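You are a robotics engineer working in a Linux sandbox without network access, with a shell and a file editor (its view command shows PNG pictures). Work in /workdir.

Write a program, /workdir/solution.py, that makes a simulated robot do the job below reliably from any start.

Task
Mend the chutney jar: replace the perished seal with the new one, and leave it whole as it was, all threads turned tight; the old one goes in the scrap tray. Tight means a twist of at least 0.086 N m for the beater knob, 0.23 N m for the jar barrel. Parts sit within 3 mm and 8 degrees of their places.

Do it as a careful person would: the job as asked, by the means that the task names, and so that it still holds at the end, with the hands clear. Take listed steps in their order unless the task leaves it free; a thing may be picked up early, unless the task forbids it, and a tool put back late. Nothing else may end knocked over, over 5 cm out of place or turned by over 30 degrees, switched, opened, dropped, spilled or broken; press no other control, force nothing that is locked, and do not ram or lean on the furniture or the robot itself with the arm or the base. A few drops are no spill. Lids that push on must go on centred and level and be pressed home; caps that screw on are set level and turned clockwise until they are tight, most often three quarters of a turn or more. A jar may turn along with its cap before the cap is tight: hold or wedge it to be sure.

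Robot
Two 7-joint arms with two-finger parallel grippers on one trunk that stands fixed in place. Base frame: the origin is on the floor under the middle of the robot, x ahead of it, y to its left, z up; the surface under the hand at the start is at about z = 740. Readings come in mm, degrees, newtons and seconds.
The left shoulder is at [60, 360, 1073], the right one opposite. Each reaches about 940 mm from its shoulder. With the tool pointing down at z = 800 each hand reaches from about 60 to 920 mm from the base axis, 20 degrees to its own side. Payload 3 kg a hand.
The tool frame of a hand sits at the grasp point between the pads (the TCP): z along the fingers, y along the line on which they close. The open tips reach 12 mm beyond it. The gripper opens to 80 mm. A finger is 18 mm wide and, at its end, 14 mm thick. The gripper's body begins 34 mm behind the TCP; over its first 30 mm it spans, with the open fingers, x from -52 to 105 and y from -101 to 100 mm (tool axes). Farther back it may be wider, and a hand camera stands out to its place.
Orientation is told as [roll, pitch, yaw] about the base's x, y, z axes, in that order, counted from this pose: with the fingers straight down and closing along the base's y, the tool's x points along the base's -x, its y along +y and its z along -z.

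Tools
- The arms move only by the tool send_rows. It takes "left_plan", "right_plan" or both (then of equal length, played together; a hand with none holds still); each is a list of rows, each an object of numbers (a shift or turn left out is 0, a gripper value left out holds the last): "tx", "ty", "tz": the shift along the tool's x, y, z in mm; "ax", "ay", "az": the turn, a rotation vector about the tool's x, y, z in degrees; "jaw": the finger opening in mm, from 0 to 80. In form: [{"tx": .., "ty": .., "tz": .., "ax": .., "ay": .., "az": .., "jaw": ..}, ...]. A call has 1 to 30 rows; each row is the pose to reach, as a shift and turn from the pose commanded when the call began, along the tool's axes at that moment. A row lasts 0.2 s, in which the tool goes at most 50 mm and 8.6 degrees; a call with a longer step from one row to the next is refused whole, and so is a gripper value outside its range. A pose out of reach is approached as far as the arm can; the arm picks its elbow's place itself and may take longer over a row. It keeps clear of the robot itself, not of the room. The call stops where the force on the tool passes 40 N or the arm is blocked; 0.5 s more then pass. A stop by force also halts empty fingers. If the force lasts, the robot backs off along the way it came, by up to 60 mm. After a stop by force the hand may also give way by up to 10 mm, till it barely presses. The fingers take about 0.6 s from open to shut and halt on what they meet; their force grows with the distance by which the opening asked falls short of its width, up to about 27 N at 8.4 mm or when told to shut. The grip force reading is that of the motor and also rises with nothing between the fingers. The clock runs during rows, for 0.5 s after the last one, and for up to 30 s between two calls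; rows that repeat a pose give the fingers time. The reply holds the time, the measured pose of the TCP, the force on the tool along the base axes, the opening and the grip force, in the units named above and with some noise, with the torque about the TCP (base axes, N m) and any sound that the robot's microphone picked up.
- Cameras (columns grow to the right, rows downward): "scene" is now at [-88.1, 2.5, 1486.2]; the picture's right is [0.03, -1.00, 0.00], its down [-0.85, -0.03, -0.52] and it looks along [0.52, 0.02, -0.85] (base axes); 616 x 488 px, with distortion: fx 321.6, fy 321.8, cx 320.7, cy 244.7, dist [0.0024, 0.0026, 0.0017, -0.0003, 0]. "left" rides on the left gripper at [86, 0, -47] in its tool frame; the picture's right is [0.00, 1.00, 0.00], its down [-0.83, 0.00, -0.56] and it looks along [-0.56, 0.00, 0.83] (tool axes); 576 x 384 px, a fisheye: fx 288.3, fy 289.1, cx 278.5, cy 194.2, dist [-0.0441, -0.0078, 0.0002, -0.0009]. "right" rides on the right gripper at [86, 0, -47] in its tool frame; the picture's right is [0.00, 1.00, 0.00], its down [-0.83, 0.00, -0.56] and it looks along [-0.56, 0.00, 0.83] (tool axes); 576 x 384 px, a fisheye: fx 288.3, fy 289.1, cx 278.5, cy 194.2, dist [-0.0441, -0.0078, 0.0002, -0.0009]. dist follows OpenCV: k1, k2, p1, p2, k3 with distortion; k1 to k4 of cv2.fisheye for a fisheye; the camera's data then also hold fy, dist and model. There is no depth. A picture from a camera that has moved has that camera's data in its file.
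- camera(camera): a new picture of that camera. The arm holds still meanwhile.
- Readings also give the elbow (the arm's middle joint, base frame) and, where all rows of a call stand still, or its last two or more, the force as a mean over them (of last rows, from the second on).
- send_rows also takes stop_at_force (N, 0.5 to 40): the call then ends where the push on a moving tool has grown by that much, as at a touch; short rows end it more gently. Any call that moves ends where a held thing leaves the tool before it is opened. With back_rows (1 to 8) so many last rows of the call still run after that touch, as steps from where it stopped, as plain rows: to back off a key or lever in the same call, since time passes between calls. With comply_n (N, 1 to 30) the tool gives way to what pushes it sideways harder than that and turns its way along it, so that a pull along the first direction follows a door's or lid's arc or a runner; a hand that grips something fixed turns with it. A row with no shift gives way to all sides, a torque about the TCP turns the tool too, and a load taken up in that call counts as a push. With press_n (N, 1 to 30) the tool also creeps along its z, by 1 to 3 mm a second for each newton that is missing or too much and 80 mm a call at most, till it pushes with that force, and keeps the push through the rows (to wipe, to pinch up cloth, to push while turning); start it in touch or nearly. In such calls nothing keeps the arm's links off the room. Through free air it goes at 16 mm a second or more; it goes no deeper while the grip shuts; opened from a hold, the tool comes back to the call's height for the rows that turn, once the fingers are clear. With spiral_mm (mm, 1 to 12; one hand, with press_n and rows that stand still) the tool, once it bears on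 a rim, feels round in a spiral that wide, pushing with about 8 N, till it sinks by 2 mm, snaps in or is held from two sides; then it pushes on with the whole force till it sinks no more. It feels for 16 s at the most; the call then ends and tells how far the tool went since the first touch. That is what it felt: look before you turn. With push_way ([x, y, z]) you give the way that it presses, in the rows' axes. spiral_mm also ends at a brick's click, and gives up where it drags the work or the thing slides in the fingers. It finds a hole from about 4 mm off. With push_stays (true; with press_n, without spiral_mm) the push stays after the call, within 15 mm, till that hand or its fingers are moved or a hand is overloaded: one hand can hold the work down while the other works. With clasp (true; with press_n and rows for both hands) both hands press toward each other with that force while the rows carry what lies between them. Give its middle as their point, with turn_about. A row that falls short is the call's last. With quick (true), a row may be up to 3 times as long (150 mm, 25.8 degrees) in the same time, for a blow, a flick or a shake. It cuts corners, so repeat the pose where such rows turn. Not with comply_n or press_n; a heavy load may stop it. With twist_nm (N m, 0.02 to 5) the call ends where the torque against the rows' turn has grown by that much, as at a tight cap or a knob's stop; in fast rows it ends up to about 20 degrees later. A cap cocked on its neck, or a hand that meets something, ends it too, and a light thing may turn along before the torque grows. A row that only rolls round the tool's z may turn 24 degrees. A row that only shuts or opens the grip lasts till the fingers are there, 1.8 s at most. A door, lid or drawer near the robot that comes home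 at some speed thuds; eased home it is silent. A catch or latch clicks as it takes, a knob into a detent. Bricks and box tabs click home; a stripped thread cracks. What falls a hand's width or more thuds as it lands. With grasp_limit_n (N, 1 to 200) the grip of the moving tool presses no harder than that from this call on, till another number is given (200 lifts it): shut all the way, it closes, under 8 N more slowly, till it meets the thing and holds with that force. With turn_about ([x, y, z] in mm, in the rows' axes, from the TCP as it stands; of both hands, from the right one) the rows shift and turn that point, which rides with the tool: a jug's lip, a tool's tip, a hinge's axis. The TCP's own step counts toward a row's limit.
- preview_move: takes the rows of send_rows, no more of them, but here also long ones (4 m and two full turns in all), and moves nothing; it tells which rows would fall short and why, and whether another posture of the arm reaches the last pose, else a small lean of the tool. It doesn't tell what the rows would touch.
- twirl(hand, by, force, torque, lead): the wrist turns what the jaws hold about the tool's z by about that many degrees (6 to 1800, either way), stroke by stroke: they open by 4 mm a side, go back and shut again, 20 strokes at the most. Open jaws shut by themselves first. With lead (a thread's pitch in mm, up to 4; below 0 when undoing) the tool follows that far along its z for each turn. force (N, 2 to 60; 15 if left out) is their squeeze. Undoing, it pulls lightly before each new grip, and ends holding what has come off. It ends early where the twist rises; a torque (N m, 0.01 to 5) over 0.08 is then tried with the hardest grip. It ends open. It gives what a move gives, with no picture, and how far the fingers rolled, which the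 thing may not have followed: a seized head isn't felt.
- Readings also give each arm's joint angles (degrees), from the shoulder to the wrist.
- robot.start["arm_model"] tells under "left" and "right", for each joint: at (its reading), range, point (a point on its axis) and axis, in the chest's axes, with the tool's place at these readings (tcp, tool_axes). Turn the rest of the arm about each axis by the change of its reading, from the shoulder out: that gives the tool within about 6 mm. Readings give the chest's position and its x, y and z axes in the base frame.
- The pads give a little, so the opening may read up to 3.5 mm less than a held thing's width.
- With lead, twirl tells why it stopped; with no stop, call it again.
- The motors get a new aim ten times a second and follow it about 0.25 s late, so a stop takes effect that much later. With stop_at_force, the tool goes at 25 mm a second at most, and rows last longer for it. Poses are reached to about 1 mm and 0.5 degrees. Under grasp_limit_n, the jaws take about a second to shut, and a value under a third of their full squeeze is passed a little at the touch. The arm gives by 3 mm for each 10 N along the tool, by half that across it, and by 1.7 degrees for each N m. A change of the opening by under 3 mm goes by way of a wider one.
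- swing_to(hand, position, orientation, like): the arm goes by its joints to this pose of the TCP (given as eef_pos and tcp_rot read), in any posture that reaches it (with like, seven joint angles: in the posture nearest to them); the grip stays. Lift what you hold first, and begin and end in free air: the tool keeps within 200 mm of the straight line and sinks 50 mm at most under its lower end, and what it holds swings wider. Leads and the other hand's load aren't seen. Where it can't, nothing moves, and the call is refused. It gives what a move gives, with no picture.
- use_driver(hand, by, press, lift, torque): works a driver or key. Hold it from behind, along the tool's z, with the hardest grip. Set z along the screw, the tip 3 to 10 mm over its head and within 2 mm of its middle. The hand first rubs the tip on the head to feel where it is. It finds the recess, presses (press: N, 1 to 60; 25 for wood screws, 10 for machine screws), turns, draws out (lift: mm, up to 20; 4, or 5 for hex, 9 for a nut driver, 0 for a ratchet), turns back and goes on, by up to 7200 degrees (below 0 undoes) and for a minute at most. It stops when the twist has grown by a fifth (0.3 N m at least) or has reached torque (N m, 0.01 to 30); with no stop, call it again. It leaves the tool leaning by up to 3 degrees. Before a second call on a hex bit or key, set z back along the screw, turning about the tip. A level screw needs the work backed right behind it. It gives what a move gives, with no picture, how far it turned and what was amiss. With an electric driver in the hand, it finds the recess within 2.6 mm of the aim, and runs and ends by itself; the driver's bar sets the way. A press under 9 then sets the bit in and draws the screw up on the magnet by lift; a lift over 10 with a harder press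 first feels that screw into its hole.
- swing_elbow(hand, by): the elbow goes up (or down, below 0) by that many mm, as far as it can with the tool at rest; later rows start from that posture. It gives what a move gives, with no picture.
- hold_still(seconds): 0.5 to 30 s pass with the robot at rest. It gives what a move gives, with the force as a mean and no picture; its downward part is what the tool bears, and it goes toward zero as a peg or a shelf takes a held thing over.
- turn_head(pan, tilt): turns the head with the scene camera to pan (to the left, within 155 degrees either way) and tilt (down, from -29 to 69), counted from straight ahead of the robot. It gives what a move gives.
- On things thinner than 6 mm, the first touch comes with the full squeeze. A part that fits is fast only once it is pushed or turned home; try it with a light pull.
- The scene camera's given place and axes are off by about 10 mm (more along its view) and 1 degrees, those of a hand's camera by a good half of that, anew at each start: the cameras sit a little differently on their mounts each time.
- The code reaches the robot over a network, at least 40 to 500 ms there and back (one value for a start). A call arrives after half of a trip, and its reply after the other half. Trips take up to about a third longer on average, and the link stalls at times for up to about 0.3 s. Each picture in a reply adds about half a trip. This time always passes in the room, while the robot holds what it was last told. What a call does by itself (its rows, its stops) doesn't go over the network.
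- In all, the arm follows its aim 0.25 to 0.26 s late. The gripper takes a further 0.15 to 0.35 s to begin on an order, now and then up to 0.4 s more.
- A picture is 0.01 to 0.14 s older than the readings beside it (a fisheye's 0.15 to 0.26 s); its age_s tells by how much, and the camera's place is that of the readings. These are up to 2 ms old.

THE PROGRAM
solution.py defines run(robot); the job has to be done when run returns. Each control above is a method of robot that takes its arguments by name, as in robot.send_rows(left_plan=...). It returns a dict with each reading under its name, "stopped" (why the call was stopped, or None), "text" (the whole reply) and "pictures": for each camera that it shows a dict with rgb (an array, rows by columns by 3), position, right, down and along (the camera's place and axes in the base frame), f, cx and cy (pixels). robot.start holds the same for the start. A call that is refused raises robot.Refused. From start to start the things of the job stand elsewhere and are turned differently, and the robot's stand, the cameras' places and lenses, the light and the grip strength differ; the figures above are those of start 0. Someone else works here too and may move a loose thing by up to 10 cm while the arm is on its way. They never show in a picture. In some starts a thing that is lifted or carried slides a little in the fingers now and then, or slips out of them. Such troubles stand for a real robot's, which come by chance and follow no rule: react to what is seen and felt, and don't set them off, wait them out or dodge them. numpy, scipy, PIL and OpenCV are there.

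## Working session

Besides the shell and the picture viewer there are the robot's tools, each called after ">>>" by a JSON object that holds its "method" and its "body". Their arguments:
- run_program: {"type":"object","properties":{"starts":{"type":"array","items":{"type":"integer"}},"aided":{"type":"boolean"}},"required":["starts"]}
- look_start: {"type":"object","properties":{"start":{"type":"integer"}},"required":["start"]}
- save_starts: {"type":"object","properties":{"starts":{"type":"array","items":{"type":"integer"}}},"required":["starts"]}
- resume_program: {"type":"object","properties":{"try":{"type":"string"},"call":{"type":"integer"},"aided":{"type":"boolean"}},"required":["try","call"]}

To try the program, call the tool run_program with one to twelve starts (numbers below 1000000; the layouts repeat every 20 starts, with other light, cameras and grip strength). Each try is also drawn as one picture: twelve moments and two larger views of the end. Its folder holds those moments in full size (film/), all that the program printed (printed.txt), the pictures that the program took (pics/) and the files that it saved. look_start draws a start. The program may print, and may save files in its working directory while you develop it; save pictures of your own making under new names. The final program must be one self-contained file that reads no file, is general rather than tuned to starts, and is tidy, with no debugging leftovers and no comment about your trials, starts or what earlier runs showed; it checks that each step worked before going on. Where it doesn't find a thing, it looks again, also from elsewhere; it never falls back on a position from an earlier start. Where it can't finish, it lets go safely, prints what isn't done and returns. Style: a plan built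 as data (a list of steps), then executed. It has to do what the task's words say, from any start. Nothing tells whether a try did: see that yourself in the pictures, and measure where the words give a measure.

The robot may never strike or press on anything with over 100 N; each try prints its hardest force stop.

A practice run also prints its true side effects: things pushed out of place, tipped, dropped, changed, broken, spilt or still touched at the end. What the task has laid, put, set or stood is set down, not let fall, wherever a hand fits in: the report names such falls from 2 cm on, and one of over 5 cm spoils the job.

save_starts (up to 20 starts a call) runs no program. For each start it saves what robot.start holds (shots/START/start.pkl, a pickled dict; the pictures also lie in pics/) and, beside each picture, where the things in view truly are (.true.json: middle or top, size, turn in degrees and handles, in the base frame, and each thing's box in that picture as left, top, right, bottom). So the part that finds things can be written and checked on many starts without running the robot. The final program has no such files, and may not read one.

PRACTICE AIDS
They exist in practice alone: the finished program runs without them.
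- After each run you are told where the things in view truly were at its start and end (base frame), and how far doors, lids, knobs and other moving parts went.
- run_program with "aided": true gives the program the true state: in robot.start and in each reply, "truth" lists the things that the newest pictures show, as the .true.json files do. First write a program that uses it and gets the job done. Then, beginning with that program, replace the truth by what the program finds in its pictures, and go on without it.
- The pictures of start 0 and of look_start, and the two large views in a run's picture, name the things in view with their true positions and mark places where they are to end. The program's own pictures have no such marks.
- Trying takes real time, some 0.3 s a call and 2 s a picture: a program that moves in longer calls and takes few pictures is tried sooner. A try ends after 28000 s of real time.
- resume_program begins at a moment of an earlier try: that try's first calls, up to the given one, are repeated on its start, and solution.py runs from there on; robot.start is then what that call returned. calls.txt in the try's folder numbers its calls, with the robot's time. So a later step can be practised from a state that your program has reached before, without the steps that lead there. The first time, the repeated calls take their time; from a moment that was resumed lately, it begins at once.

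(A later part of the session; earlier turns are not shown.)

```bash
cd /workdir && cat dev/launch.py; echo ------; cat dev/log.py; echo ------; cat dev/data.py; echo -----; cat solution.py; ls dev runs
```

```text
import sys,time,traceback,os,functools
sys.path.insert(0,'/workdir/dev')
import numpy as np
import sol
from log import Log
np.set_printoptions(precision=2,suppress=True)
EXTRA=os.path.exists('/workdir/dev/EXTRA')
def hook(robot):
    sol.print=lambda *a:(robot.say('>>>',*a),robot.tr(),brief.append(' '.join(map(str,a))))
    J=sol.Job; init=J.__init__
    def __init__(s,r): init(s,r); robot.job=s
    J.__init__=__init__
    def wrap(cls,name,after):
        f=getattr(cls,name)
        @functools.wraps(f)
        def g(s,*a,**k):
            if name=='find': robot.tag=a[1].split()[-1] if 'washer' not in a[1] and 'seal' not in a[1] else a[1].split()[0]; robot.tag+='_held' if a[0].holds else ''
            r=f(s,*a,**k); after(s,a,r); return r
        setattr(cls,name,g)
    def found(s,a,r):
        robot.say('   FOUND',a[1],r[0]); arm=a[0]
        if EXTRA and not arm.holds and a[1]!='scrap tray' and (a[1]!='jar' or len(s.on_jar) in (7,6,5,1)):
            y,z=arm.aim[5],arm.aim[2]; m=arm.mid_yaw
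            for yy in (m+90,m-90):
                arm.go(z=max(z,840),yaw=yy); arm.go(z=z,hold=3); robot.tag='opp_'+a[1].split()[0]+str(len(s.on_jar)); arm.look()
            arm.go(z=max(z,840),yaw=y); arm.go(z=z)
    wrap(J,'find',found)
    wrap(J,'tighten',lambda s,a,r:(robot.say('   TWIST',r),brief.append(f'  twist {r:.2f}')))
    wrap(J,'offer',lambda s,a,r:robot.say('   OFFERED',a[1].name,a[0].aim[:2]-s.jar))
    wrap(J,'free_spot',lambda s,a,r:robot.say('   SPOT',a[0].name,r))
    wrap(J,'calibrate',lambda s,a,r:robot.say('   CAL',[(x.hand,x.mount) for x in s.arms],s.jar,s.tray,s.board))
    se=sol.View.search
    def search(v,shape,guess,span,tint=None):
        r=se(v,shape,guess,span,tint)
        if v.mount.any(): robot.say('   search',span,r[0],round(float(r[1]),2))
        return r
    sol.View.search=search
    fm=sol.fit_mount
    def fit_mount(*a): r=fm(*a); robot.say('   fit',*r); return r
    sol.fit_mount=fit_mount
brief=[]
def run(robot,main=None):
    t0=time.time(); robot=Log(robot); hook(robot)
    try: (main or sol.run)(robot)
    except Exception: print(traceback.format_exc()[-900:]); robot.say(traceback.format_exc())
    out=[]
    for i,b in enumerate(brief):
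        if b.startswith(' ') or i==len(brief)-1: out.append(b.strip()[:110])
    print('|'.join(out)[-900:],'; real min',round((time.time()-t0)/60))
------
import pickle,time,sys,re,inspect
import numpy as np
class Log:
    """robot wrapper: writes every call to log.txt, pickles the pictures"""
    def __init__(s,robot,keep=True):
        s.r=robot; s.start=robot.start; s.Refused=robot.Refused; s.truth={}; s.n=0; s.tag=''; s.note(s.start); s.mounts={}; s.last=None; s.f=open('log.txt','w',buffering=1); s.keep=keep; s.job=None
    def say(s,*a): print(*a,file=s.f)
    def note(s,rep):
        for x in rep.get('truth') or []: s.truth[x['name']]=x
    def __getattr__(s,name):
        def call(**k):
            try: rep=getattr(s.r,name)(**k)
            except s.Refused as e: s.say('REFUSED',name,e); raise
            s.n+=1; s.note(rep)
            if name=='camera':
                m=s.mounts.get(k['camera'])
                if s.job is not None and k['camera']!='scene': m=getattr(s.job,k['camera']).mount
                if s.keep: pickle.dump(dict(pic=rep['pictures'][k['camera']],truth=rep.get('truth'),all=dict(s.truth),rep=s.last,cam=k['camera'],mount=m),open(f'{s.n:03d}_{s.tag.replace(" ","_")}.pkl','wb'))
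                s.say(s.n,'camera',k['camera'],s.tag); return rep
            if 't' in rep:
                s.last={a:b for a,b in rep.items() if a not in('pictures',)}
                h=k.get('hand') or ('left' if 'left_plan' in k else 'right'); g=lambda a:rep.get(h+'_'+a)
                o={a[:5]:b for a,b in k.items() if 'plan' not in a and a not in('hand','like','orientation','position','quick')}
                st=rep.get('stopped') and re.sub(r'stopped in |\(\w+ hand\): |the force on the tool changed.*|; the commanded.*','',rep['stopped'])
                line=' '.join(map(str,[s.n,name[:5].replace('send_',''),h[0],o or '','t',rep['t'],'p',g('eef_pos'),'r',g('tcp_rot'),'F',g('ft_force'),'Tz',g('wrist_torque')[2],'w',g('gripper_width'),g('gripper_force'),*(['heard='+str(rep['heard'])] if rep.get('heard') else []),*(['STOP',st] if st else []),*(['REACH'] if 'out of reach' in rep['text'] else [])]))
                s.say(line.replace(', ',',').replace("'",''))
            return rep
        return call
    def tr(s,*names): s.say('      TRUTH',*[f"{n[-12:]}{t['centre']}y{t['yaw']}t{t['tilt']}".replace('.0','').replace(', ',',') for n,t in s.truth.items() if 'centre' in t and (not names or any(x in n for x in names))])
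------
import pickle,glob,itertools,numpy as np,sys,importlib,os
from sol import *
from scipy.optimize import minimize
np.set_printoptions(precision=2,suppress=True,linewidth=220)
KEY={'lid':'chutney jar lid','barrel':'jar barrel','knob':'beater knob','beater':'wire beater','brass':'thrust washer','nylon':'nylon washer','old':'perished seal','new':'new seal'}
PART=dict(lid=LID,barrel=BARREL,knob=KNOB,beater=BEATER,brass=BRASS,nylon=NYLON,old=OLD,new=NEW)
def load(pat,raw=False):
    for f in sorted(glob.glob('/workdir/runs/'+pat+'.pkl')):
        d=pickle.load(open(f,'rb')); d['f']=f[14:-4]; d['T']={t['name']:t for t in d['truth'] or []}
        if d['mount'] is None and d['cam']!='scene' and not raw: continue
        d['p']=np.array(d['rep'][d['cam']+'_eef_pos']) if d['cam']!='scene' else np.array([640.,0,0])
        d['v']=View(d['pic'],d['p'],np.zeros(6) if d['mount'] is None or raw else d['mount'])
        yield d
def base(t): return np.array([*t['centre'][:2],t['foot_top_z'][0]],float)
def parts(v,shape,p): return [v.votes(e,p[None],0.8,6,0.15).mean() for e in shape]
def report(name,samples,shape,span=6):
    R=[v.search(shape,b,span) for v,b in samples]; E=np.array([r[0][:2]-b[:2] for r,(v,b) in zip(R,samples)])
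    ax=np.array([(b-v.eye)[:2]/np.linalg.norm((b-v.eye)[:2]) for v,b in samples])
    P=np.array([parts(v,shape,r[0]) for r,(v,b) in zip(R,samples)])
    print(name,len(R),'along',(E*ax).sum(1).mean().round(2),'sd',E.std(0),'max',abs(E).max().round(1),'score min/mean',np.min([r[1] for r in R]).round(2),np.mean([r[1] for r in R]).round(2),P.mean(0),P.min(0))
    return E,R
-----
import sys
sys.path.insert(0,'/workdir/dev')
from launch import run
dev:
EXTRA
__pycache__
arm.py
data.py
launch.py
log.py
mech.py
run_mech.py
sol.py
vis.py
vis2.py

runs:
002_start5
003_start5
004_start5
005_start5
006_start5
007_start5
008_start5
009_start5
010_start5
011_start5
012_start0
012_start1
012_start13
012_start2
013_start0
013_start1
013_start13
013_start2
013_start5
013_start7
014_start5
015_start10
015_start9
016_start10
016_start9
```

>>> {"method": "run_program", "body": {"starts": [5,9,2,13], "aided": true}}

```text
start 5: the program ran to its end; ended at 1118 s after 684 calls; force stops 0; side effects: none; picture: runs/017_start5/film.png
truly, at the start (base frame, mm): jar holder middle [641.0, -42.0, 754.0], turned -89.0 degrees; jar foot middle [636.0, -42.0, 790.0], turned -89.0 degrees; new seal middle [638.0, 229.0, 760.0], turned -114.0 degrees; jar barrel middle [641.0, -42.0, 822.0], turned -89.0 degrees; chutney jar lid middle [641.0, -42.0, 879.0], turned -89.0 degrees; scrap top [648.0, -307.0, 744.0], turned -87.0 degrees; chutney jar leaflet middle [840.0, 234.0, 873.0], turned -85.0 degrees; spares board middle [638.0, 229.0, 751.0], turned -114.0 degrees; scrap tray middle [648.0, -307.0, 751.0], turned -87.0 degrees
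truly, at the end (base frame, mm): jar holder middle [641.0, -42.0, 754.0], turned -89.0 degrees; jar foot middle [637.0, -42.0, 790.0], turned -91.0 degrees; new seal middle [642.0, -42.0, 792.0], turned -118.0 degrees; thrust washer middle [641.0, -42.0, 806.0], turned -93.0 degrees; wire beater middle [642.0, -42.0, 815.0], turned -87.0 degrees; beater knob middle [641.0, -42.0, 826.0], turned -131.0 degrees; jar barrel middle [641.0, -42.0, 822.0], turned 101.0 degrees; chutney jar lid middle [641.0, -42.0, 879.0], turned 157.0 degrees; perished seal middle [646.0, -308.0, 748.0], turned -89.0 degrees; scrap top [649.0, -307.0, 744.0], turned -87.0 degrees; scrap tray middle [649.0, -307.0, 751.0], turned -87.0 degrees; spares board middle [638.0, 230.0, 751.0], turned -114.0 degrees
the right hand did not get through: stopped in row 12 (right hand): the force on the tool changed by as much a|twist 0.12|twist 0.46|The jar is mended. ; real min 27

start 9: the program ran to its end; ended at 1165 s after 761 calls; force stops 0; side effects: none; picture: runs/017_start9/film.png
truly, at the start (base frame, mm): jar holder middle [607.0, 30.0, 754.0], turned -135.0 degrees; jar foot middle [604.0, 33.0, 790.0], turned -135.0 degrees; new seal middle [627.0, 307.0, 760.0], turned -83.0 degrees; jar barrel middle [607.0, 30.0, 822.0], turned -135.0 degrees; chutney jar lid middle [607.0, 30.0, 879.0], turned -135.0 degrees; scrap top [639.0, -260.0, 744.0], turned -65.0 degrees; spares board middle [627.0, 307.0, 751.0], turned -83.0 degrees; scrap tray middle [639.0, -260.0, 751.0], turned -65.0 degrees; chutney jar leaflet middle [868.0, 276.0, 873.0], turned -74.0 degrees
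truly, at the end (base frame, mm): jar holder middle [607.0, 30.0, 754.0], turned -135.0 degrees; jar foot middle [604.0, 34.0, 790.0], turned -137.0 degrees; new seal middle [607.0, 30.0, 792.0], turned -89.0 degrees; nylon washer middle [607.0, 31.0, 800.0], turned -120.0 degrees; thrust washer middle [607.0, 30.0, 806.0], turned -134.0 degrees; wire beater middle [607.0, 30.0, 815.0], turned -144.0 degrees; beater knob middle [607.0, 30.0, 826.0], turned 172.0 degrees; jar barrel middle [607.0, 30.0, 822.0], turned 103.0 degrees; chutney jar lid middle [607.0, 30.0, 879.0], turned 113.0 degrees; perished seal middle [637.0, -261.0, 748.0], turned -104.0 degrees; scrap top [639.0, -260.0, 744.0], turned -65.0 degrees; spares board middle [627.0, 307.0, 751.0], turned -83.0 degrees; scrap tray middle [639.0, -260.0, 751.0], turned -65.0 degrees
twist 0.11|twist 0.16|twist 0.45|The jar is mended. ; real min 28

start 2: the program ran to its end; ended at 1038 s after 762 calls; force stops 0; side effects: none; picture: runs/017_start2/film.png
truly, at the start (base frame, mm): jar holder middle [762.0, -71.0, 754.0], turned -35.0 degrees; jar foot middle [759.0, -74.0, 790.0], turned -35.0 degrees; new seal middle [726.0, 234.0, 760.0], turned -87.0 degrees; jar barrel middle [762.0, -71.0, 822.0], turned -35.0 degrees; chutney jar lid middle [762.0, -71.0, 879.0], turned -35.0 degrees; scrap top [719.0, -288.0, 744.0], turned -85.0 degrees; spares board middle [726.0, 234.0, 751.0], turned -87.0 degrees; scrap tray middle [719.0, -288.0, 751.0], turned -85.0 degrees; chutney jar leaflet middle [989.0, 145.0, 873.0], turned -90.0 degrees
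truly, at the end (base frame, mm): jar holder middle [762.0, -71.0, 754.0], turned -36.0 degrees; jar foot middle [759.0, -74.0, 790.0], turned -38.0 degrees; new seal middle [762.0, -70.0, 792.0], turned -93.0 degrees; nylon washer middle [762.0, -71.0, 800.0], turned -18.0 degrees; thrust washer middle [762.0, -71.0, 806.0], turned -43.0 degrees; wire beater middle [762.0, -71.0, 815.0], turned -47.0 degrees; jar barrel middle [762.0, -71.0, 822.0], turned -178.0 degrees; chutney jar lid middle [762.0, -71.0, 879.0], turned -151.0 degrees; perished seal middle [718.0, -287.0, 748.0], turned -9.0 degrees; scrap top [719.0, -287.0, 744.0], turned -85.0 degrees; scrap tray middle [719.0, -287.0, 751.0], turned -85.0 degrees
twist 0.17|twist 0.52|The jar is mended. ; real min 26

start 13: the program ran to its end; ended at 288 s after 212 calls; force stops 0; side effects: none; picture: runs/017_start13/film.png
truly, at the start (base frame, mm): jar holder middle [412.0, 97.0, 754.0], turned -132.0 degrees; jar foot middle [408.0, 100.0, 790.0], turned -132.0 degrees; new seal middle [523.0, 405.0, 760.0], turned -103.0 degrees; jar barrel middle [412.0, 97.0, 822.0], turned -132.0 degrees; chutney jar lid middle [412.0, 97.0, 879.0], turned -132.0 degrees; scrap top [566.0, -132.0, 744.0], turned -92.0 degrees; spares board middle [523.0, 405.0, 751.0], turned -103.0 degrees; chutney jar leaflet middle [794.0, 309.0, 873.0], turned -95.0 degrees; scrap tray middle [566.0, -132.0, 751.0], turned -92.0 degrees
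truly, at the end (base frame, mm): jar holder middle [412.0, 97.0, 754.0], turned -132.0 degrees; jar foot middle [407.0, 100.0, 790.0], turned -133.0 degrees; new seal middle [523.0, 405.0, 760.0], turned -103.0 degrees; beater knob middle [411.0, 96.0, 826.0], turned -133.0 degrees; jar barrel middle [411.0, 96.0, 822.0], turned -133.0 degrees; chutney jar lid middle [409.0, 170.0, 773.0], turned 129.0 degrees; scrap top [566.0, -132.0, 744.0], turned -92.0 degrees; scrap tray middle [566.0, -132.0, 751.0], turned -92.0 degrees; spares board middle [523.0, 405.0, 751.0], turned -103.0 degrees; chutney jar leaflet middle [794.0, 309.0, 873.0], turned -95.0 degrees
reach|the right hand did not get through: out of reach|the right hand did not get through: out of reach|the right hand did not get through: out of reach|the right hand did not get through: out of reach|the right hand did not get through: out of reach|the right hand did not get through: out of reach|the right hand did not get through: out of reach|the right hand did not get through: out of reach|the right hand did not get through: out of reach|the right hand did not get through: out of reach|the right hand did not get through: out of reach|the right hand did not get through: out of reach|the right hand did not get through: out of reach|the right hand did not get through: out of reach|the right hand did not get through: out of reach|the right hand did not get through: out of reach|Not done: pull off the lid, unscrew the barrel, unscrew the knob, lift off the beater, lift off the thrust was ; real min 8
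```

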